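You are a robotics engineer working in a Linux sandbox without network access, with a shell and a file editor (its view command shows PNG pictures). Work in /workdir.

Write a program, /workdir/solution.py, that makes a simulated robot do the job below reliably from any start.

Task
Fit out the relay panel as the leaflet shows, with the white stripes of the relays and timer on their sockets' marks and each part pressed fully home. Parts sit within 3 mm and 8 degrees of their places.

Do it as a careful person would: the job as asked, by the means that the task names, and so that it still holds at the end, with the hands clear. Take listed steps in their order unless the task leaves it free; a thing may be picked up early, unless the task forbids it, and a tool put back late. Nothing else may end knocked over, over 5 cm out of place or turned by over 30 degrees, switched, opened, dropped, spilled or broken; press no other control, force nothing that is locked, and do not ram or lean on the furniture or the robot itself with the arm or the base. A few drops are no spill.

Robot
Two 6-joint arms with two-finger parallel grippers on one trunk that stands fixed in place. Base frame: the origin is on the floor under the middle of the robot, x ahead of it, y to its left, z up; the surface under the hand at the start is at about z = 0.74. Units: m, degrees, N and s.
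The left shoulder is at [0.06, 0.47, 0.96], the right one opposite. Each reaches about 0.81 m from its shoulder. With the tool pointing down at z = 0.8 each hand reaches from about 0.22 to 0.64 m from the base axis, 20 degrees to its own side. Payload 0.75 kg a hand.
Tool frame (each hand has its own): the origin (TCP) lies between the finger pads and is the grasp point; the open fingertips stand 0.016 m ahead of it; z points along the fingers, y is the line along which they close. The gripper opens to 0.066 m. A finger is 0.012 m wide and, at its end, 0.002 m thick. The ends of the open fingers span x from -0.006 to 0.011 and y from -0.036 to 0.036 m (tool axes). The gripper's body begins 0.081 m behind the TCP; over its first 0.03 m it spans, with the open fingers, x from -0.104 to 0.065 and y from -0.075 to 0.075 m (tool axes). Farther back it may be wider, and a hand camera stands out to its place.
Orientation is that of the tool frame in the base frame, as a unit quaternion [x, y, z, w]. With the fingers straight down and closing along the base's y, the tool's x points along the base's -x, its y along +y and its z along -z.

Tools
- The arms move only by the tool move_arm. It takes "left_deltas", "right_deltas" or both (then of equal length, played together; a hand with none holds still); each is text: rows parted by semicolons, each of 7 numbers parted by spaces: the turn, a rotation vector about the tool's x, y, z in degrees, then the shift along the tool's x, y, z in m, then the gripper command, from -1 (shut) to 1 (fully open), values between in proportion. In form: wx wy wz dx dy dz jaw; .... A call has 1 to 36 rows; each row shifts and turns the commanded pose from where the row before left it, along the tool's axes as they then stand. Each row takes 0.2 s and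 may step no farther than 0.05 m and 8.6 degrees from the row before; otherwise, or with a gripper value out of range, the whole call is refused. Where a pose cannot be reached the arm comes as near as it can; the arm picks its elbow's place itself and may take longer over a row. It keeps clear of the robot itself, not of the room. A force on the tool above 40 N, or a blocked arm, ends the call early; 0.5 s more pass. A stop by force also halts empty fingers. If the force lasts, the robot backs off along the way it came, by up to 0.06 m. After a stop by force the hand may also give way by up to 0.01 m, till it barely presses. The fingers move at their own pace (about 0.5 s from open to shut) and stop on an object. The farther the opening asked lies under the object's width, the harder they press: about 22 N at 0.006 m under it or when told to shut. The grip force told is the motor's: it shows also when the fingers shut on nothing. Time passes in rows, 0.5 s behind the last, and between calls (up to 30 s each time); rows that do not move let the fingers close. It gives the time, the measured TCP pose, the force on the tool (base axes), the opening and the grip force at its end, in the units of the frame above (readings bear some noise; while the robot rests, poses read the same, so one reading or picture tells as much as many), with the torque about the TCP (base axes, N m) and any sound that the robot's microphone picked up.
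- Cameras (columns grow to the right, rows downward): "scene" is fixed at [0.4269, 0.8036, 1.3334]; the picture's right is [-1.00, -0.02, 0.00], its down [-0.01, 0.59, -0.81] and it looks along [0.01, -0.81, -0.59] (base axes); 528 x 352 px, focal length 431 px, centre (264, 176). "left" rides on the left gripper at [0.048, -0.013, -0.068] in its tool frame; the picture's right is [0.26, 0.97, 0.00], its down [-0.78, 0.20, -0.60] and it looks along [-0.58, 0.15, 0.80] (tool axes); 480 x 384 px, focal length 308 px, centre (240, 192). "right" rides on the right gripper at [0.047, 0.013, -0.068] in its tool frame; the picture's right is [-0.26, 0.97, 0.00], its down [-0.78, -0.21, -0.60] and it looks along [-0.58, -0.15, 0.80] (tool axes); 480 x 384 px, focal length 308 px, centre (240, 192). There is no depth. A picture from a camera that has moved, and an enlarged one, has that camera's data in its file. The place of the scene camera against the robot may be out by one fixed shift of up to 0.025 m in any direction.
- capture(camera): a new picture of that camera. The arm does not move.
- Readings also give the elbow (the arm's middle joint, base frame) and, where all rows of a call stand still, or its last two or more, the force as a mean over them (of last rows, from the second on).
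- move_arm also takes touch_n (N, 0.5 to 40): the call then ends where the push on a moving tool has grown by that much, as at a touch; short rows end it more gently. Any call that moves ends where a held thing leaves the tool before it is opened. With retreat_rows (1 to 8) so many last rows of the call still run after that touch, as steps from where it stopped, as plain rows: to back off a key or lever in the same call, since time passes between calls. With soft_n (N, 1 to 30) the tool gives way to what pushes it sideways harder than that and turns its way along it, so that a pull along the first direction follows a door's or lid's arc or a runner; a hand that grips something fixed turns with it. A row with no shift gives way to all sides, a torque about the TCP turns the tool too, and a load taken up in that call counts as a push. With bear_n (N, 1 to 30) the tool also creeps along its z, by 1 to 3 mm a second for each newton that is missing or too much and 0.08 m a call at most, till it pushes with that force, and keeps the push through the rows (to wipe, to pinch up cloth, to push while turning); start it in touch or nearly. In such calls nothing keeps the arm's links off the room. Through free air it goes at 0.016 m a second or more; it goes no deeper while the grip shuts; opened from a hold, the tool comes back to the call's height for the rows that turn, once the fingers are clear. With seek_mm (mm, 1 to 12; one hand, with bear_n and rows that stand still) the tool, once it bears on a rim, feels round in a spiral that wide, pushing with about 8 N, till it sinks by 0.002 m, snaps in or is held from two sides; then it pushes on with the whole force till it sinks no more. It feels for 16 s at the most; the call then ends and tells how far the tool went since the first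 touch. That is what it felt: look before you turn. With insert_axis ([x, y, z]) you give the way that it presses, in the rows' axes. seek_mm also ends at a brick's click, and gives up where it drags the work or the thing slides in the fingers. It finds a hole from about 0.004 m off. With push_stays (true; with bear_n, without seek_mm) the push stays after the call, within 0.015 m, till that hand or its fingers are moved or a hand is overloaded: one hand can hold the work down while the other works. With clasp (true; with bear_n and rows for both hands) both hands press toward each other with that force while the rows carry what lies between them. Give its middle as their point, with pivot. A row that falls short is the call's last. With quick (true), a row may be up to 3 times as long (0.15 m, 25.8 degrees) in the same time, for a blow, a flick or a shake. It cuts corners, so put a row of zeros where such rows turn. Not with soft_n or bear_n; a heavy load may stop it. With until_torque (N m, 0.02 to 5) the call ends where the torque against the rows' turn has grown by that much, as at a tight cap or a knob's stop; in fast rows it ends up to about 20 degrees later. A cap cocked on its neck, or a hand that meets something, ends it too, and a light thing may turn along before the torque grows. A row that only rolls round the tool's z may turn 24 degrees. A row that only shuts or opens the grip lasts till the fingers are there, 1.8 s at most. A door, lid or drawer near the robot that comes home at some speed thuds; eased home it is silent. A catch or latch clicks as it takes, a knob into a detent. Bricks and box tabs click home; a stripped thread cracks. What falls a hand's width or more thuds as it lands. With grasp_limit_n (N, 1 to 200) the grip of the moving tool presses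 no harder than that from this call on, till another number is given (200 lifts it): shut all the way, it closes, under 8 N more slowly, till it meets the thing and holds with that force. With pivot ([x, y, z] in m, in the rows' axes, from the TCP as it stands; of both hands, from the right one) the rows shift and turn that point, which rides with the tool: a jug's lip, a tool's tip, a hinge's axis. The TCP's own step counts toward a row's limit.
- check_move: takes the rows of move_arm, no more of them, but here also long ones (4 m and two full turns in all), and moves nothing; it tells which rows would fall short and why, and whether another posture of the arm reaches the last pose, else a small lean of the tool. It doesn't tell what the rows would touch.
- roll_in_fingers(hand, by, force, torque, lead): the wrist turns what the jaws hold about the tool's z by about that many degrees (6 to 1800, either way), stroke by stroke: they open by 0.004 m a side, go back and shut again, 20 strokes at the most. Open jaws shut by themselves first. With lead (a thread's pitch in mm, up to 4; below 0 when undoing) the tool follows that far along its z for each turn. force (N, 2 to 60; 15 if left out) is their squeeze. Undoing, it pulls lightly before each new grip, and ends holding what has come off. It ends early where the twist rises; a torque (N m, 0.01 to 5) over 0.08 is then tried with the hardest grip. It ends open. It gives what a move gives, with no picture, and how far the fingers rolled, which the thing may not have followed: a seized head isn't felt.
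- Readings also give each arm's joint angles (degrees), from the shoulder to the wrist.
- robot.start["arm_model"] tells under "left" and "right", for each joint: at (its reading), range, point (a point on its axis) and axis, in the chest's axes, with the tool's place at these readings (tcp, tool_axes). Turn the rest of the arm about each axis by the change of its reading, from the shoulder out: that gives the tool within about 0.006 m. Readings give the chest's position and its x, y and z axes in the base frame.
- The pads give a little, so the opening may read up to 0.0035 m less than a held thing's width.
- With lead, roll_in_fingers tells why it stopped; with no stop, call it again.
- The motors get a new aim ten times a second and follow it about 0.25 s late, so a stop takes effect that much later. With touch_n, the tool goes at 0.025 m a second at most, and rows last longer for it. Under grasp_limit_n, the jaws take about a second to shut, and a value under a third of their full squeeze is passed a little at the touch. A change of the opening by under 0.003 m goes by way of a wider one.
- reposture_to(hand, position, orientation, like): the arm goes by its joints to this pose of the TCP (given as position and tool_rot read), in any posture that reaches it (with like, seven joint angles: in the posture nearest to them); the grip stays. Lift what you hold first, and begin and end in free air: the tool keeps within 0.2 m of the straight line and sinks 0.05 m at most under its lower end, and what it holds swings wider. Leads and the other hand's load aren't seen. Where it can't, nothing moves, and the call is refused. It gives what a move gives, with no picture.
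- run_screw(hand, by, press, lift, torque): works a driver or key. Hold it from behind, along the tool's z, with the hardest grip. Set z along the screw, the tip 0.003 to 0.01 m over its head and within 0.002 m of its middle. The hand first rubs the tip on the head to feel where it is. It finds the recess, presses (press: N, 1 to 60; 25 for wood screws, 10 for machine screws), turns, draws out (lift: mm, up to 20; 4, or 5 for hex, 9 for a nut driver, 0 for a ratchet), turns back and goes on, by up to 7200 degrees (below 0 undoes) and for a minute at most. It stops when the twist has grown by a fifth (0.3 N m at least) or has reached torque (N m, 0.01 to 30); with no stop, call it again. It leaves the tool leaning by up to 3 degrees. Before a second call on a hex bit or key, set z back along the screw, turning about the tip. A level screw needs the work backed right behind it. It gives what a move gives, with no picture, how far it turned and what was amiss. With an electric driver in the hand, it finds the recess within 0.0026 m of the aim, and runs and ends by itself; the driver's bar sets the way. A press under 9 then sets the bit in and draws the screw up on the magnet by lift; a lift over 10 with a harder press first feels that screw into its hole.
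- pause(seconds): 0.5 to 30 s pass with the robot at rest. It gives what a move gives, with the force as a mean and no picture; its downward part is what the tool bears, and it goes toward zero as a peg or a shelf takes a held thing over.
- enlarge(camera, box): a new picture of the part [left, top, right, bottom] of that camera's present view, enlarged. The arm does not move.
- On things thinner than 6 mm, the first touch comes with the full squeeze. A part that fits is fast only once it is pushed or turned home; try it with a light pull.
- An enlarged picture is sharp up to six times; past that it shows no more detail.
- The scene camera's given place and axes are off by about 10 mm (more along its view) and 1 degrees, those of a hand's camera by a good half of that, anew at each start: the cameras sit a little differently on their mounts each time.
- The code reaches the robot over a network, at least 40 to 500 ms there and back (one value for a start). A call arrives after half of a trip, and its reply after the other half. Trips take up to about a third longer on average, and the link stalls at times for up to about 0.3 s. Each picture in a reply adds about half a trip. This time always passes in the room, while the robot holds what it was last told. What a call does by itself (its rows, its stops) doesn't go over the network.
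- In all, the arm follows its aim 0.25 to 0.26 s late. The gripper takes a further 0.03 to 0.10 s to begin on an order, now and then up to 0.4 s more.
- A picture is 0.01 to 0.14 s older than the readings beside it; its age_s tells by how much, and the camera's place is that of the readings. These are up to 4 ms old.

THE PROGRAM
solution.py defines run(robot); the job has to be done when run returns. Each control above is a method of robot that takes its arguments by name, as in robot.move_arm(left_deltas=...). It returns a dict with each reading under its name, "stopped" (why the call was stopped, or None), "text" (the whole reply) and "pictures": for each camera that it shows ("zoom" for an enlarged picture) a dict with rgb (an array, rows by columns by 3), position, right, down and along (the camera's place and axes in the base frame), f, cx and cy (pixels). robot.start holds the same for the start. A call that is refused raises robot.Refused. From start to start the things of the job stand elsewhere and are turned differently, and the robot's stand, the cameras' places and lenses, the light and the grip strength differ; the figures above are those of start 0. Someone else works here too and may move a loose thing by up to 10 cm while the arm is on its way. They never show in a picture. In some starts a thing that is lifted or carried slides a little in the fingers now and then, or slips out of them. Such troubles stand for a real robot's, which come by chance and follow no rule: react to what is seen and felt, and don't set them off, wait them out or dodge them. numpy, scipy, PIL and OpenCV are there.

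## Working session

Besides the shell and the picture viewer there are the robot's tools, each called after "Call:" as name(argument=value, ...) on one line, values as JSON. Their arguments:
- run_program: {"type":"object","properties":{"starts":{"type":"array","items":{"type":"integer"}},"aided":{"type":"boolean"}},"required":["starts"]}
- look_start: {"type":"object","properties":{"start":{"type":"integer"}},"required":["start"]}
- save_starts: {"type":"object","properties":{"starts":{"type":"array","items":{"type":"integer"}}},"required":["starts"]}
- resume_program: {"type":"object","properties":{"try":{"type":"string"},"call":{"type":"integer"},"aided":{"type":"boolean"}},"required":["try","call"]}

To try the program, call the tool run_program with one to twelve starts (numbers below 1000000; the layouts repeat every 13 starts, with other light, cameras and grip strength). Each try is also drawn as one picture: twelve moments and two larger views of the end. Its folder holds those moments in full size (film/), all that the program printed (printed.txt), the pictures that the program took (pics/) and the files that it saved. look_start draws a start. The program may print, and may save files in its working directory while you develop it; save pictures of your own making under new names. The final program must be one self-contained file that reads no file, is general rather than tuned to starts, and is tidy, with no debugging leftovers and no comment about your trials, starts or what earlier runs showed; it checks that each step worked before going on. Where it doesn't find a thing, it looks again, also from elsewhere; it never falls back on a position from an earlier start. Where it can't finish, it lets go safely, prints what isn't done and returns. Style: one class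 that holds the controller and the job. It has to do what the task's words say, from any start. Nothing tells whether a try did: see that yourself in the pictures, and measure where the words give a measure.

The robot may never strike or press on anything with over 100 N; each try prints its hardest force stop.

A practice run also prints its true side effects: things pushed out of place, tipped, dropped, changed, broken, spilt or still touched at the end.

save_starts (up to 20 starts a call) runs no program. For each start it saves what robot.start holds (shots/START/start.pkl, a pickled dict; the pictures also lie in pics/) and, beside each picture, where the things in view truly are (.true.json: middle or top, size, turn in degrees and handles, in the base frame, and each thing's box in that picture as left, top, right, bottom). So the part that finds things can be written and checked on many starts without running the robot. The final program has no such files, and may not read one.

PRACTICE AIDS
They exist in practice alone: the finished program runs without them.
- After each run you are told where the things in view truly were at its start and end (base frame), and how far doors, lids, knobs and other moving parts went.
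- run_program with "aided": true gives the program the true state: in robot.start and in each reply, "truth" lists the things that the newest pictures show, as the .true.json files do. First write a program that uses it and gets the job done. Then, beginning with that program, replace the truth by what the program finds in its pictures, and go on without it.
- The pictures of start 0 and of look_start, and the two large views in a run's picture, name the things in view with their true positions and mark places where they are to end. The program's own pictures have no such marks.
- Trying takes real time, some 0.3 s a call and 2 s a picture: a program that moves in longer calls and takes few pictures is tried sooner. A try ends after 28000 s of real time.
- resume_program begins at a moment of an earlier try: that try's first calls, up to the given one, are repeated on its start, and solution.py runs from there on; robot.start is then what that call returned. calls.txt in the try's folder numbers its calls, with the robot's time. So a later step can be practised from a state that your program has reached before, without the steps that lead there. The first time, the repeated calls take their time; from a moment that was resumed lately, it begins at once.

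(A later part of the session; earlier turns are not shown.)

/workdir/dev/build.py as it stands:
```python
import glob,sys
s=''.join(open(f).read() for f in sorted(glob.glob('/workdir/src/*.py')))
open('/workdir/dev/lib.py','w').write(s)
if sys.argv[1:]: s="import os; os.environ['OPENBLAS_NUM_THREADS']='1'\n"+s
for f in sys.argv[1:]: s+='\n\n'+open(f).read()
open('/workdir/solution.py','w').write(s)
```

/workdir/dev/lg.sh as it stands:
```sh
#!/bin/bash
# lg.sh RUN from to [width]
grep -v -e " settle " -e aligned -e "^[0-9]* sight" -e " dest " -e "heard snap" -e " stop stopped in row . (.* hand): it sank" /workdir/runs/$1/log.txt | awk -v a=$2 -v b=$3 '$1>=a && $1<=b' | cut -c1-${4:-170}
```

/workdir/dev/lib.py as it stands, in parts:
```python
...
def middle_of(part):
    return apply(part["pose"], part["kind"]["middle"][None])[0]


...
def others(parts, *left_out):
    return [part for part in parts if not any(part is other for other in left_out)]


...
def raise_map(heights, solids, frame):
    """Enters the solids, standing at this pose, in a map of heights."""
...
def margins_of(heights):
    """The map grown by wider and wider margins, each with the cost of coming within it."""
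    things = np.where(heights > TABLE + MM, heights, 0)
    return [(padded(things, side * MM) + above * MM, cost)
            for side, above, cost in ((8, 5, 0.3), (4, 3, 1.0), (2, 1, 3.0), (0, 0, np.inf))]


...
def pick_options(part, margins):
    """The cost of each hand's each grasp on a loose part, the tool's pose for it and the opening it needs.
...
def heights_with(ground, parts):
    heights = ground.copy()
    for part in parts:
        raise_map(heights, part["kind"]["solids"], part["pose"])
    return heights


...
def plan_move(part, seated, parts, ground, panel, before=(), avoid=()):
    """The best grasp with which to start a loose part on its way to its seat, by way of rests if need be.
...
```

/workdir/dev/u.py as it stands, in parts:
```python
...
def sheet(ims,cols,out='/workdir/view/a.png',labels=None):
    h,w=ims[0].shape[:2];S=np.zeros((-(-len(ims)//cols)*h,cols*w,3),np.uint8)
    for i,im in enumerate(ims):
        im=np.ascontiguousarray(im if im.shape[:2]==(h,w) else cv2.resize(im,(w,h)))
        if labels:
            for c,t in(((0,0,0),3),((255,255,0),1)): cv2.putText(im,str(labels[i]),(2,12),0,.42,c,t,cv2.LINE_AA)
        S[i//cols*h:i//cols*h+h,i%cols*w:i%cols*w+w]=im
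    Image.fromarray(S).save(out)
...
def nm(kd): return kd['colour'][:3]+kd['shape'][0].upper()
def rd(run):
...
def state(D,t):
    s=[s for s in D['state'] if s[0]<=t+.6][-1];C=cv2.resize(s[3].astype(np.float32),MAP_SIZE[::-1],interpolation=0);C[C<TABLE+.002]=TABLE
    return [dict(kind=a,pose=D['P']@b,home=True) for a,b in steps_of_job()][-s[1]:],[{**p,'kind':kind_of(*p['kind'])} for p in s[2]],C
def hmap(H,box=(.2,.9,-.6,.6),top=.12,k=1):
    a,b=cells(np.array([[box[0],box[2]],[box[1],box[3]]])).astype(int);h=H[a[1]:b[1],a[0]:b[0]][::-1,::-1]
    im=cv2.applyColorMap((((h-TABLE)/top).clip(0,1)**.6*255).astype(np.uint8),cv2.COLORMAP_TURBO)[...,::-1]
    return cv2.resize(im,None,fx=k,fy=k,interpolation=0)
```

```bash
cd /workdir && cat dev/u.py dev/mkresume.py dev/rep.py; ls runs/030_start92 | head; cat dev/t_plan.py
```

```text
import os; os.environ['OPENBLAS_NUM_THREADS']='1'
import sys,pickle,time,glob
from PIL import Image
for _f in sorted(glob.glob('/workdir/src/*.py')): exec(compile(open(_f).read(),_f,'exec'))
np.set_printoptions(precision=2,suppress=True,linewidth=170)
U=np.array([1e3]*3+[57.3]*3)
def draw(view,items,scale=1,box=None,col=(255,0,255)):
    im=cv2.resize(view['rgb'],None,fx=scale,fy=scale,interpolation=cv2.INTER_CUBIC)
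    fr=cv2.resize(view['free'],im.shape[1::-1],interpolation=cv2.INTER_NEAREST);im[fr==0]=im[fr==0]//2+np.uint8([50,0,0])
    for model,T in items:
        M=inverse(view['camera'])@T;idx=visible_edges(model,inverse(M)[:3,3]);Y=apply(M,model['points'][idx])
        for u,v in (project(view,Y[Y[:,2]>0.01])+0.5)*scale-0.5:
            if abs(u)<1e4 and abs(v)<1e4: cv2.circle(im,(int(u*16),int(v*16)),10,col,-1,cv2.LINE_AA,4)
    if box is not None: im=im[int(box[1]*scale):int(box[3]*scale),int(box[0]*scale):int(box[2]*scale)]
    return im
def crop(view,p,half=0.05,n=200):
    Y=apply(inverse(view['camera']),np.array([p]))[0];c=project(view,Y);k=n/2/(half*view['f']/Y[2])
    A=np.array([[k,0,n/2-k*c[0]],[0,k,n/2-k*c[1]]])
    return dict(balance=view.get('balance'),burnt=view.get('burnt'),rgb=cv2.warpAffine(view['rgb'],A,(n,n),flags=cv2.INTER_CUBIC),free=cv2.warpAffine(view['free'],A,(n,n),flags=cv2.INTER_NEAREST),camera=view['camera'],f=view['f']*k,centre=A@np.r_[view['centre'],1])
def sheet(ims,cols,out='/workdir/view/a.png',labels=None):
    h,w=ims[0].shape[:2];S=np.zeros((-(-len(ims)//cols)*h,cols*w,3),np.uint8)
    for i,im in enumerate(ims):
        im=np.ascontiguousarray(im if im.shape[:2]==(h,w) else cv2.resize(im,(w,h)))
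        if labels:
            for c,t in(((0,0,0),3),((255,255,0),1)): cv2.putText(im,str(labels[i]),(2,12),0,.42,c,t,cv2.LINE_AA)
        S[i//cols*h:i//cols*h+h,i%cols*w:i%cols*w+w]=im
    Image.fromarray(S).save(out)
def nominal(start,h):
    m=start['arm_model'][h];u,_,vt=np.linalg.svd(np.array(m['tool_axes']).T)
    return inverse(pose(u@vt,np.array(m['tcp'])+[0,0,.96]))@camera_of(start['pictures'][h])
def kind_named(n):
    if 'timer' in n: return kind_of('relay','grey')
    if 'fuse cover' in n: return kind_of('cover','grey')
    for s in('fuse','plug','relay'):
        if n.endswith(s): return kind_of(s,n.split()[0])
def truths(P,T):
    d=P[:3,3]-[round((P[0,3]-.03)/.05)*.05+.03,round((P[1,3]-.01)/.05)*.05+.01,.74];out=[]
    for t in T:
        if kind_named(t['name']) and not any(norm(t['centre']+d-o[1])<.01 for o in out): out.append((kind_named(t['name']),t['centre']+d,t))
    return out

def unpack(v):
    if v['rgb'].ndim==1: v['rgb']=cv2.imdecode(v['rgb'],1);v['free']=cv2.imdecode(v['free'],0)
    return v
def load(k):
    P,V,T=pickle.load(open(f'/workdir/dev/sv/{k}.pkl','rb'))
    for v in V: unpack(v);v['burnt']=(v['rgb'].max(2)>=248).mean()>.2
    for h in SIDE:
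        W=[v for v in V if v['hand']==h];b=balance_of(W,P)
        for v in W: v['balance']=b
    return P,V,T,raise_map(bare_map(),STATION,P)
def nm(kd): return kd['colour'][:3]+kd['shape'][0].upper()
def rd(run):
    f=open(glob.glob(f'/workdir/runs/{run}/data.pkl')[0],'rb');D={'view':[],'fit':[],'state':[],'move':[],'cal':[]}
    while 1:
        try: x=pickle.load(f)
        except Exception: break
        D[x[0]].append(x[1] if x[0]=='view' else x[1:])
    if D['cal']:
        D['P']=D['cal'][0][0];D['ns']=len(D['cal'][0][1]);D['fx']=raise_map(bare_map(),STATION,D['P'])
        for v,(c,b) in zip(D['view'],D['cal'][0][1]): v['camera']=c;v['balance']=b
    return D
def state(D,t):
    s=[s for s in D['state'] if s[0]<=t+.6][-1];C=cv2.resize(s[3].astype(np.float32),MAP_SIZE[::-1],interpolation=0);C[C<TABLE+.002]=TABLE
    return [dict(kind=a,pose=D['P']@b,home=True) for a,b in steps_of_job()][-s[1]:],[{**p,'kind':kind_of(*p['kind'])} for p in s[2]],C
def hmap(H,box=(.2,.9,-.6,.6),top=.12,k=1):
    a,b=cells(np.array([[box[0],box[2]],[box[1],box[3]]])).astype(int);h=H[a[1]:b[1],a[0]:b[0]][::-1,::-1]
    im=cv2.applyColorMap((((h-TABLE)/top).clip(0,1)**.6*255).astype(np.uint8),cv2.COLORMAP_TURBO)[...,::-1]
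    return cv2.resize(im,None,fx=k,fy=k,interpolation=0)
"""RUN time [exp.py]: builds a solution.py that goes on from the state saved at that step"""
exec(open('/workdir/dev/u.py').read())
import base64,zlib,subprocess,re
run,t=sys.argv[1],float(sys.argv[2]);D=rd(run)
s=[s for s in D['state'] if s[0]<=t+.6][-1];c=D['cal'][0]
bal={v['hand']:v['balance'] for v in D['view']} if len(c)<6 else c[5]
blob=base64.b64encode(zlib.compress(pickle.dumps((s,c[2],c[3],bal))))
open('/workdir/dev/x_state.py','w').write('''import base64,zlib
STATE=%r
def restored(robot):
    s=Dev(robot);st,s.errors,s.mounts,s.balance=pickle.loads(zlib.decompress(base64.b64decode(STATE)))
    raise_map(s.fixed,STATION,s.panel);s.parts=[{**p,'kind':kind_of(*p['kind'])} for p in st[2]]
    C=cv2.resize(st[3].astype(np.float32),MAP_SIZE[::-1],interpolation=0);C[C<TABLE+.002]=TABLE;s.clutter=C
    for p in s.parts:
        if p.get('home'): raise_map(s.fixed,p['kind']['solids'],p['pose'])
    s.save('cal',s.panel,[],s.errors,s.mounts,{},s.balance)
    for h in SIDE: s.jaws[h]=s.opening(h)
    s.seats=[dict(kind=a,pose=s.panel@b,home=True) for a,b in steps_of_job()];return s,s.seats[-st[1]:]
class Started:
    def __init__(s,robot):
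        s.r=robot;s.start=dict(robot.pause(seconds=0.5));s.start['pictures']={h:robot.capture(camera=h)['pictures'][h] for h in SIDE}
    def __getattr__(s,n): return getattr(s.r,n)
def go_on(s,to_do): s.work(to_do)
def run(robot):
    s,to_do=restored(Started(robot))
    try: go_on(s,to_do)
    except Exception: s.note([l for l in traceback.format_exc().splitlines() if 'File' in l][-4:],traceback.format_exc().splitlines()[-1])
    s.note('END cpu %%.0f real %%.0f'%%(time.process_time(),time.time()-s.t0),'home',sum(bool(p.get('home')) for p in s.parts))
'''%blob)
subprocess.run(['python3','/workdir/dev/build.py','/workdir/dev/x_base.py','/workdir/dev/x_state.py',*sys.argv[3:]])
L=[l for l in open(f'/workdir/runs/{run}/calls.txt') if re.search(r'(\d+\.\d+) s',l) and abs(float(re.search(r'(\d+\.\d+) s',l).group(1))-s[0])<4]
print('state at',s[0]);print(*[l[:70] for l in L],sep='\n')
"""replace(file, name, text): swaps a top-level def or a method by name"""
import re
def put(p,text):
    p='/workdir/src/'+p;s=open(p).read()
    ind=re.match(r'\n*( *)',text).group(1)
    for chunk in re.split(r'\n+(?=%sdef )'%ind,text.strip('\n')):
        name=re.match(r' *def (\w+)',chunk).group(1)
        m=re.search(r'^%sdef %s\(.*?(?=\n+%s[^ \n]|\n*\Z)'%(ind,name,' {0,%d}'%len(ind)),s,re.S|re.M)
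        s=s[:m.start()]+chunk+s[m.end():] if m else s.rstrip('\n')+('\n\n' if ind else '\n\n\n')+chunk+'\n'
    open(p,'w').write(s)
def sub(p,*pairs):
    p='/workdir/src/'+p if '/' not in p else p;s=open(p).read()
    for a,b in zip(pairs[::2],pairs[1::2]):
        assert a in s,a
        s=s.replace(a,b)
    open(p,'w').write(s)
calls.txt
data.pkl
film
film.png
log.txt
pics
printed.txt
solution.py
from u import *
tl=lambda T:np.degrees(np.arccos(-T[2,2]))
for k in sys.argv[1:]:
    P,parts=pickle.load(open(f'sv/{k}.parts','rb'));parts=[dict(kind=kind_of(a,b),pose=c) for a,b,c in parts];fx=raise_map(np.full(MAP_SIZE,TABLE,np.float32),STATION,P);print('==',k,int(k)%13,P[:2,3],end=' ');t0=time.time()
    for p in parts: p['pose']=rested(p['kind'],p['pose'],fx)[0]
    todo=[dict(kind=a,pose=P@b,home=True) for a,b in steps_of_job()];n=0
    while todo and n<40:
        n+=1;m=next_move(todo,parts,fx,P);p=m['part']
        if m['cost']==np.inf: print(nm(p['kind']),'FAIL',end=' | ');p.update(todo.pop(0));continue
        F=m['rests'];c=effort(m['hand'],m['margins'],F@m['grasp'],m['width']+PLAY)+m['onward'];to=F[c.argmin()];w='hole' if lowest(p['kind'],to)>TABLE+.001 else 'stand' if to[2,2]>.9 else 'lie'
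        if m['seated']:
            S=alike(p['kind'],m['seated']['pose']);d=effort(m['hand'],m['margins'],S@m['grasp'],m['width']+RELEASE)
            if d.min()<c.min(): w='';to=S[d.argmin()]
        print('%s%s %s %.1f %.0f>%.0f %s'%(nm(p['kind']),'*'*(not m['seated']),m['hand'][0],m['cost'],tl(m['tool']),tl(to@m['grasp']),w),end='| ')
        p['pose']=to;p['moves']=p.get('moves',0)+1
        if not w: p.update(todo.pop(0))
    print('%.0fs'%(time.time()-t0),n)
```

```bash
cd /workdir && ls runs/030_start92/*.png runs/030_start92/film | head -30
```

```text
runs/030_start92/film.png

runs/030_start92/film:
00_0s.png
01_64s.png
02_122s.png
03_247s.png
04_412s.png
05_638s.png
06_875s.png
07_1146s.png
08_1412s.png
09_1756s.png
10_2187s.png
11_2662s.png
```

```bash
cd /workdir && dev/lg.sh 030_start92 0 430 | grep -i -e blaP -e pass
```

```text
158 pass False 8 ['greenfuse', 'redfuse', 'greycover', 'redplug', 'yellowplug', 'blueplug', 'blackplug', 'bluerelay', 'orangerelay', 'greyrelay']
377 pass True 3 ['blackplug', 'bluerelay']
377 pass False 16 ['blackplug', 'bluerelay']
416 inspect [56, 57] blaP g 1.03 o 0.81 moved [-0.1 -0.5 -2.1] 2 err [ 0.4 -0.4 -2.1] tilt 90 90 yaw 179.00 -1 
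429 pass True 6 []
```

View /workdir/runs/030_start92/film.png

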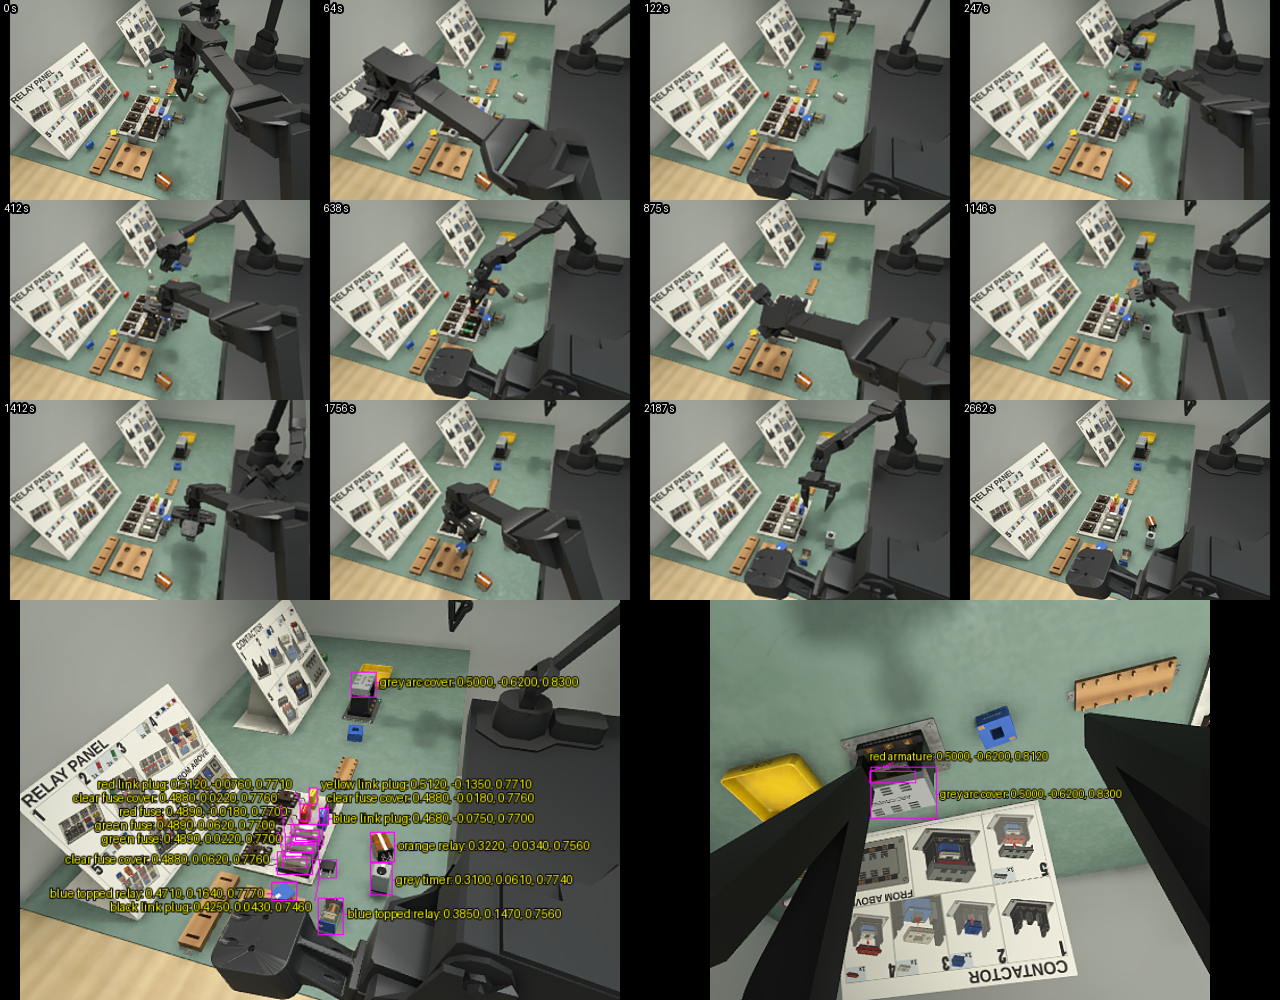

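```bash
cd /workdir/dev && cat > t_92.py <<'E'
from u import *
D=rd('030_start92')
for t in (1244,1340,2540):
    todo,parts,C=state(D,t);P=D['P'];fx=D['fx'].copy()
    for p in parts:
        if p.get('home'): raise_map(fx,p['kind']['solids'],p['pose'])
    g=np.maximum(fx,C)
    p=[p for p in parts if nm(p['kind'])=='blaP'][0]
    print(t,len(todo),middle_of(p)*1e3,p['pose'][:3,:3].ravel(),P[:3,3])
    loose=[q for q in parts if not q.get('home')]
    print([(nm(q['kind']),middle_of(q)*1e3) for q in loose])
    t0=time.time();m=plan_move(p,todo[0],parts,g,P);print(m['cost'],m.get('barred'),time.time()-t0)
    mg=margins_of(heights_with(g,others(parts,p)));pk,tl,op=pick_options(p,mg);print(' picks',np.isfinite(pk).sum(),pk.min())
    rest=others(loose,p)
    m=plan_move(p,todo[0],others(parts,*rest),g,P);print(' freed',m['cost'],m.get('barred'),m.get('hand'),m.get('tool'))
    if t==1340: sheet([hmap(heights_with(g,parts),(.25,.7,-.25,.35),k=3)],1)
E
python3 t_92.py
```

```text
1244 5 [432.46  47.14 748.9 ] [-0.32 -0.95 -0.02 -0.    0.02 -1.    0.95 -0.32 -0.01] [ 0.53 -0.04  0.74]
[('greR', array([333.3 ,  29.86, 775.34])), ('bluR', array([424.67,   0.09, 771.85])), ('oraR', array([373.11, 242.48, 757.12])), ('blaP', array([432.46,  47.14, 748.9 ])), ('bluR', array([391.64, -54.77, 755.77]))]
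inf False 0.07477426528930664
 picks 0 inf
 freed 9.420650187737934 None left [[-0.02 -0.95  0.32  0.43]
 [-1.    0.02  0.    0.04]
 [-0.01 -0.32 -0.95  0.76]
 [ 0.    0.    0.    1.  ]]
1340 5 [432.46  47.14 748.9 ] [-0.32 -0.95 -0.02 -0.    0.02 -1.    0.95 -0.32 -0.01] [ 0.53 -0.04  0.74]
[('greR', array([315.22,  61.71, 775.22])), ('bluR', array([424.67,   0.09, 771.85])), ('oraR', array([373.11, 242.48, 757.12])), ('blaP', array([432.46,  47.14, 748.9 ])), ('bluR', array([391.64, -54.77, 755.77]))]
inf False 0.06691408157348633
 picks 0 inf
 freed 9.420650187737934 None left [[-0.02 -0.95  0.32  0.43]
 [-1.    0.02  0.    0.04]
 [-0.01 -0.32 -0.95  0.76]
 [ 0.    0.    0.    1.  ]]
2540 5 [432.46  47.14 748.9 ] [-0.32 -0.95 -0.02 -0.    0.02 -1.    0.95 -0.32 -0.01] [ 0.53 -0.04  0.74]
[('greR', array([313.92,  61.87, 774.73])), ('bluR', array([474.9 , 165.32, 776.48])), ('oraR', array([325.39, -33.29, 755.66])), ('blaP', array([432.46,  47.14, 748.9 ])), ('bluR', array([387.82, 148.38, 755.98]))]
inf False 0.06646561622619629
 picks 0 inf
 freed 9.420650187737934 None left [[-0.02 -0.95  0.32  0.43]
 [-1.    0.02  0.    0.04]
 [-0.01 -0.32 -0.95  0.76]
 [ 0.    0.    0.    1.  ]]
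```

```bash
cd /workdir && dev/lg.sh 030_start89 0 430 | grep -i -e blaP; dev/lg.sh 030_start89 1470 1790 190
```

```text
426 inspect [58, 59] blaP g 0.84 o 0.67 moved [-3.5 -3.3 2.2] 5 err [135.3 33.4 13.4] tilt 0 92 yaw -111.00 -88 
1475 in seat [156, 157] bluP g 1.07 o 0.81 moved [-0.1 -0.6 -0.5] 1 err [-0. -0.4 -0.6] tilt 1 0 yaw -90.00 -89 
1475 off seat 0.26 0.60 0.64 True
1475 ==== MOVE black plug 11.74 left [614.3 29.8 772.4] call 657 cpu 93 real 1458
1481 hover [158] blaP g 0.84 o 0.61 moved [ 0. 3. -1.5] 0 err [135.3 36.5 11.9] tilt 0 92 yaw -111.00 -88 
1490 shut 0.00 31.00 [-0.7 -1. -0.4] 26.00
1490 MISHAP the jaws didn't shut on the part as they should
1510 inspect [159, 160] blaP g 0.91 o 0.69 moved [-5.8 20.7 -0.9] 178 err [129.5 54.1 12.5] tilt 0 90 yaw -111.00 0 
1510 ==== MOVE black plug 10.90 left [608.5 50.5 771.5] call 673 cpu 96 real 1485
1524 hover [161] blaP g 0.91 o 0.70 moved [ 1. -0.3 2.1] 0 err [130.5 53.8 14.7] tilt 0 90 yaw -111.00 0 
1533 shut 0.00 31.00 [0.2 1. 0.6] 24.90
1533 MISHAP the jaws didn't shut on the part as they should
1554 inspect [162, 163] blaP g 0.82 o 0.68 moved [ 3.1 3.9 -1.1] 9 err [132.5 58. 11.4] tilt 0 81 yaw -111.00 0 
1554 ==== MOVE black plug 12.28 left [611.5 54.3 770.4] call 691 cpu 99 real 1519
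1566 hover [164] blaP g 0.82 o 0.66 moved [ 3.4 -2.2 -0.4] 0 err [135.9 55.8 11. ] tilt 0 81 yaw -111.00 0 
1574 heard pop
1578 shut 0.00 31.00 [-0.7 0.7 -0.1] 24.80
1578 MISHAP the jaws didn't shut on the part as they should
1592 inspect [165, 166] blaP g 0.89 o 0.67 moved [ 8.1 10. 5. ] 175 err [140.6 68. 16.4] tilt 0 93 yaw -111.00 0 
1592 ==== MOVE black plug 18.53 left [619.6 64.3 775.4] call 710 cpu 102 real 1547
1603 hover [167] blaP g 0.89 o 0.67 moved [2. 0.6 2.4] 0 err [142.7 68.6 18.9] tilt 0 93 yaw -111.00 0 
1612 shut 0.00 31.00 [0.4 0.6 1.7] 25.90
1612 MISHAP the jaws didn't shut on the part as they should
1633 inspect [168, 169] blaP g 0.78 o 0.67 moved [-3.5 12.1 -2.9] 109 err [137.1 80. 13.5] tilt 0 93 yaw -111.00 -96 
1633 ==== MOVE black plug inf left [616.1 76.4 772.5] call 725 cpu 106 real 1578
1633 drag left [597.8 76.7 799.2] [457.8 216.7 799.2]
1661 stop None []
1661 dragged [ 6.6 -1.1 -25.6] [12.2, -9.5, 4.3]
1665 stop None []
1665 dragged [ 0.2 -11.4 -20.7] [16.8, -13.8, 6.2]
1665 heard pop
1669 stop stopped in row 16 (left hand): the force on the tool passed its limit at 40 N (the readings are from after the []
1669 dragged [ -7.7 -25.2 -16.4] [-2.3, 0.9, 0.9]
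1682 inspect [171, 172] blaP g 0.80 o 0.69 moved [18.7 -3. -6.1] 65 err [133.2 101.2 7.4] tilt 0 89 yaw -111.00 -88 
1682 ==== MOVE black plug 8.39 left [612.2 97.5 766.4] call 742 cpu 110 real 1618
1687 hover [173] blaP g 0.80 o 0.68 moved [0.3 0.3 1.3] 0 err [133.6 101.5 8.7] tilt 0 89 yaw -111.00 -88 
1697 shut 0.00 31.00 [4.3 0.3 3.7] 22.90
1697 MISHAP the jaws didn't shut on the part as they should
1716 inspect [174, 175] blaP g 0.62 o 0.56 moved [ 3.2 2.3 -0.4] 14 err [136.4 103.4 7. ] tilt 0 101 yaw -111.00 -94 
1767 pass False 8 ['blackplug']
1783 inspect [181, 182] blaP g 0.91 o 0.81 moved [ 0.1 -0.4 1.1] 1 err [-0.1 -0.2 0.3] tilt 0 0 yaw -111.00 69 
1783 pass True 3 []
1783 pass False 16 []
1783 pass True 6 []
1783 ==== MOVE black plug 0.53 right [478.9 -3.9 759.3] call 779 cpu 116 real 1683
```

```bash
cd /workdir && dev/lg.sh 030_start90 1630 2150 190; echo; dev/lg.sh 030_start91 1470 1540 190; echo; grep -n -i "limit" runs/030_start96/log.txt runs/030_start89/log.txt
```

```text
1634 in seat [179, 180] oraR g 0.75 o 0.74 moved [-0.2 -0.1 0.2] 1 err [-0.7 0.5 0.1] tilt 0 0 yaw -90.00 -89 [ 2.3 -0.5 -0.6 -0.6]
1634 off seat 0.30 -0.33 0.54 True
1634 ==== MOVE blue relay 7.48 left [352.2 265.8 772.1] call 686 cpu 156 real 1780
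1645 hover [181] bluR g 0.95 o 0.80 moved [1. 0.6 0.7] 0 err [-2.4 -1.2 0.9] tilt 0 0 yaw -129.00 -129 [ 2.7 -1.3 -1.6 -1.4]
1654 shut 32.10 32.80 [-0. 0.5 0.3] 33.20
1667 measure [182, 183] bluR g 0.95 o 0.42 moved [-1.2 -1. 5.8] 17 err [-0.8 -3.9 28.4] tilt 0 18 yaw 30.00 30 [ 2.7 -1.3 -1.6 -1.4]
1681 set down -0.34
1682 STOPPED stopped in row 1 (left hand): the force on the tool passed its limit at 40 N (the readings are from after the []
1704 inspect [184, 185] greR g 0.73 o 0.73 moved [-18.4 37.8 -15.2] 90 err [-299.6 -75.3 -17.6] tilt 0 89 yaw -74.00 30 [ 0.7 -0.2 -0.9 -0.6]
1868 pass False 8 ['bluerelay']
1868 pass True 3 ['bluerelay']
1868 pass False 16 ['bluerelay']
1909 inspect [210, 211] bluR g 0.27 o 0.50 moved [-11.5 -17.4 7.3] 117 err [ 152.6 -467.6 5. ] tilt 90 91 yaw 31.00 -170 [-0.3 -0.3 -1. -0.3]
1918 inspect [212, 213] greR g 0.48 o 0.51 moved [ 27. -37.8 -9.7] 109 err [-125.9 -667.7 -11.9] tilt 0 121 yaw -74.00 17 [ 0. 0. -0. -0.1]
1918 pass True 6 ['bluerelay']
2088 pass False 8 ['bluerelay', 'greyrelay']
2110 inspect [238, 239] greR g 1.28 o 0.81 moved [ 0.5 -0.1 -0.4] 0 err [-0.6 0.5 -0.5] tilt 0 0 yaw -74.00 -73 [ 1.9 -1.5 -1.1 -1.6]
2110 pass True 3 ['bluerelay']
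2110 pass False 16 ['bluerelay']
2145 inspect [240, 241] bluR g 0.82 o 0.81 moved [-0.1 -1.1 0.2] 179 err [-0.2 -2.3 0.2] tilt 90 89 yaw 31.00 30 [ 0.8 -0.7 -0.1 -0.2]
2145 pass True 6 []
2145 ==== MOVE blue relay 8.65 right [322.3 48.3 756.2] call 845 cpu 268 real 2205

1472 in seat [179, 180] bluP g 1.05 o 0.81 moved [0. 0.2 1.2] 1 err [-0.4 0.7 -0.4] tilt 2 1 yaw -90.00 -90 
1472 off seat 0.26 0.89 1.51 True
1472 ==== MOVE black plug 7.85 left [679. 124.5 758.6] call 682 cpu 136 real 1632
1477 hover [181] blaP g 0.93 o 0.81 moved [0.1 0.1 0.9] 0 err [ 0.9 -1.5 0.4] tilt 0 0 yaw -94.00 -94 
1484 shut 29.90 31.00 [-1.3 -0.4 -0.2] 32.70
1496 measure [182, 183] blaP g 0.93 o 0.76 moved [-0.4 0.1 -1. ] 0 err [ 1.6 -0.3 -0.5] tilt 0 0 yaw 180.00 179 
1499 measure [184, 185] blaP g 0.93 o 0.76 moved [-0.3 0.1 0. ] 0 err [ 1.5 -0.9 -0.8] tilt 0 0 yaw 180.00 178 
1500 pre [-0.7 -0.5 19.7 -0.3 0.3 -0.1]
1519 stop None []
1519 seek False [-1.1 -2.4 1.9 1.8 -0.8 0.8]
1519 measure [186, 187] blaP g 0.93 o 0.59 moved [ 0.5 -0.2 -0.1] 1 err [ 1.4 -0.6 -0.7] tilt 2 2 yaw -179.00 -178 
1523 STOPPED stopped in row 5 (left hand): the force on the tool passed its limit at 40 N (the readings are from after the []
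1538 inspect [188, 189] blaP g 1.06 o 0.81 moved [ 0.4 -0.2 -0.5] 3 err [ 0.8 -0.8 -0.2] tilt 0 0 yaw -179.00 -179 
1538 ==== MOVE black plug 1.35 left [614. 229.4 761.8] call 711 cpu 139 real 1684

runs/030_start96/log.txt:553:1718 stop stopped in row 3 (left hand): the force on the tool passed its limit at 40 N (the readings are from after the []
runs/030_start89/log.txt:507:1669 stop stopped in row 16 (left hand): the force on the tool passed its limit at 40 N (the readings are from after the []
```

```bash
cd /workdir/dev && cat t_views.py t_raw.py t_mv.py; python3 t_views.py 030_start89 4 320 58 59 159 160 165 166 181 182; cp ../view/a.png ../view/b.png;  python3 t_views.py 030_start90 3 420 181 182 183 184 185 240; ../dev/lg.sh 030_start96 1660 1795 190
```

```text
"""RUN cols size n...: views with their fits (size 0 = whole picture)"""
exec(open('/workdir/dev/u.py').read())
ims=[];L=[];size=int(sys.argv[3]);D=rd(sys.argv[1])
for a in sys.argv[4:]:
    if '_' in a: D=rd(a);continue
    n=int(a);v=unpack(D['view'][n]);it=[]
    for w,V,s,c,T,g in D['fit']:
        for k,cam in V:
            if k==n: v['camera']=cam;it=[(kind_of(s,c)['rough' if size else 'fine'],T)];m=middle_of(dict(kind=kind_of(s,c),pose=T))
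    ims.append(draw(crop(v,m,.045,size) if size and it else v,it));L.append(n)
sheet(ims,int(sys.argv[2]),labels=L)
"""RUN cols size n...: raw crops round fits"""
exec(open('/workdir/dev/u.py').read())
ims=[];L=[];size=int(sys.argv[3]);D=rd(sys.argv[1])
for a in sys.argv[4:]:
    if '_' in a: D=rd(a);continue
    n=int(a);v=unpack(D['view'][n]);m=None
    for w,V,s,c,T,g in D['fit']:
        for k,cam in V:
            if k==n: v['camera']=cam;m=middle_of(dict(kind=kind_of(s,c),pose=T))
    ims.append((crop(v,m,.045,size) if size and m is not None else v)['rgb']);L.append(n)
sheet(ims,int(sys.argv[2]),labels=L)
from u import *
for r,t in zip(sys.argv[1::2],sys.argv[2::2]):
  D=rd(r)
  for h,o,r,T,f,tm,op in D['move']:
    if -5<tm-float(t)<2: print(h,tm,len(o),joints(h,o[-1]).round(),joints(h,r).round(),f)
1665 in seat [176, 177] oraR g 0.75 o 0.73 moved [ 0.9 -0. -0.1] 1 err [-0.9 0.6 -0.4] tilt 1 1 yaw -90.00 -90 [ 2.3 -0.5 -0.6 -0.9]
1665 off seat 0.89 0.24 1.26 True
1665 ==== MOVE blue relay 2.02 left [315.7 125.4 771.7] call 733 cpu 139 real 1817
1674 hover [178] bluR g 0.98 o 0.84 moved [0.6 2.5 0.4] 0 err [ 0.1 -0.4 0.1] tilt 0 0 yaw 57.00 56 [ 3.6 -1.5 -1.6 -1.4]
1684 shut 32.10 32.80 [-1.4 0.1 1.9] 32.80
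1697 measure [179, 180] bluR g 0.98 o 0.76 moved [-0.6 1. -0.2] 1 err [-0. -0.3 -0.6] tilt 1 1 yaw -90.00 -89 [ 3.6 -1.5 -1.6 -1.4]
1701 measure [181, 182] bluR g 0.98 o 0.76 moved [-0. -0. 0.2] 0 err [-0.8 -0.4 -0.6] tilt 1 0 yaw -90.00 -90 [ 2.9 -1.1 -1.5 -0.8]
1705 pre [-0.6 0.4 16.9 0.2 0.4 0. ]
1718 stop stopped in row 3 (left hand): the force on the tool passed its limit at 40 N (the readings are from after the []
1718 seek False [ 3.9 -1. 11.8 2.5 1.6 1.6]
1718 measure [183, 184] bluR g 0.98 o 0.72 moved [-2.1 0.8 -0.6] 3 err [ 0. -0. -0.4] tilt 4 4 yaw -89.00 -89 [ 2.5 -0.9 -1.5 -0.7]
1733 measure [185, 186] bluR g 0.98 o 0.75 moved [ 1.5 -1.4 0.9] 1 err [-0.4 0.3 0.1] tilt 2 2 yaw -90.00 -89 [ 2.2 -0.7 -1.2 -0.4]
1739 measure [187, 188] bluR g 0.98 o 0.76 moved [ 0. 0.5 -0.2] 0 err [-0.3 -0.1 -0.1] tilt 1 0 yaw -90.00 -89 [ 2.1 -0.6 -1.2 -0.3]
1745 pre [ 0.9 0.6 18.1 0.3 0.6 0.4]
1751 seek False [ 5.7 -0.9 3.4 1.3 -2.4 0.1]
1751 measure [189, 190] bluR g 0.98 o 0.75 moved [-2.5 0.4 0.6] 7 err [ 0.2 -0. -0.6] tilt 5 5 yaw -90.00 -89 [ 2. -0.6 -1.3 -0.4]
1754 push 4.00 [ 4.2 -1.7] 3.79 [6.0, -8.8, -0.9] False
1755 push 9.00 [0.2 0.9] 3.99 [7.0, -8.1, 0.4] False
1756 push 14.00 [-0.1 1.1] 3.81 [4.9, -4.9, 3.1] False
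1758 push 19.00 [-0.2 1.1] 3.77 [6.4, -5.5, 3.7] False
1759 push 24.00 [-0.1 1.1] 3.65 [6.0, -2.8, 3.0] False
1760 push 29.00 [-0.3 1.2] 3.74 [3.2, 0.2, 5.5] False
1761 push 34.00 [-0.8 0.7] 3.82 [-0.7, 1.8, 8.6] False
1762 push 39.00 [-0.7 0.6] 3.79 [-1.2, 3.8, 14.1] False
1764 push 44.00 [-0.5 0.6] 3.58 [-0.1, 0.0, 14.8] False
1765 push 49.00 [-0.5 0.4] 3.40 [-1.6, 3.2, 16.2] False
1766 push 54.00 [-0.5 0.5] 2.91 [4.2, -1.5, 16.2] False
1767 push 59.00 [-0.6 0.3] -0.72 [1.8, -2.3, 20.5] False
1794 in seat [191, 192] bluR g 1.05 o 0.84 moved [ 0.3 -0.6 -0.1] 1 err [-0.7 0.2 -0.9] tilt 1 0 yaw -90.00 -89 [ 2.6 -0.9 -0.5 -0.6]
1794 off seat 0.50 -0.26 0.72 True
1794 ==== MOVE grey relay 2.44 right [351.3 -91.5 755. ] call 797 cpu 145 real 1937
```

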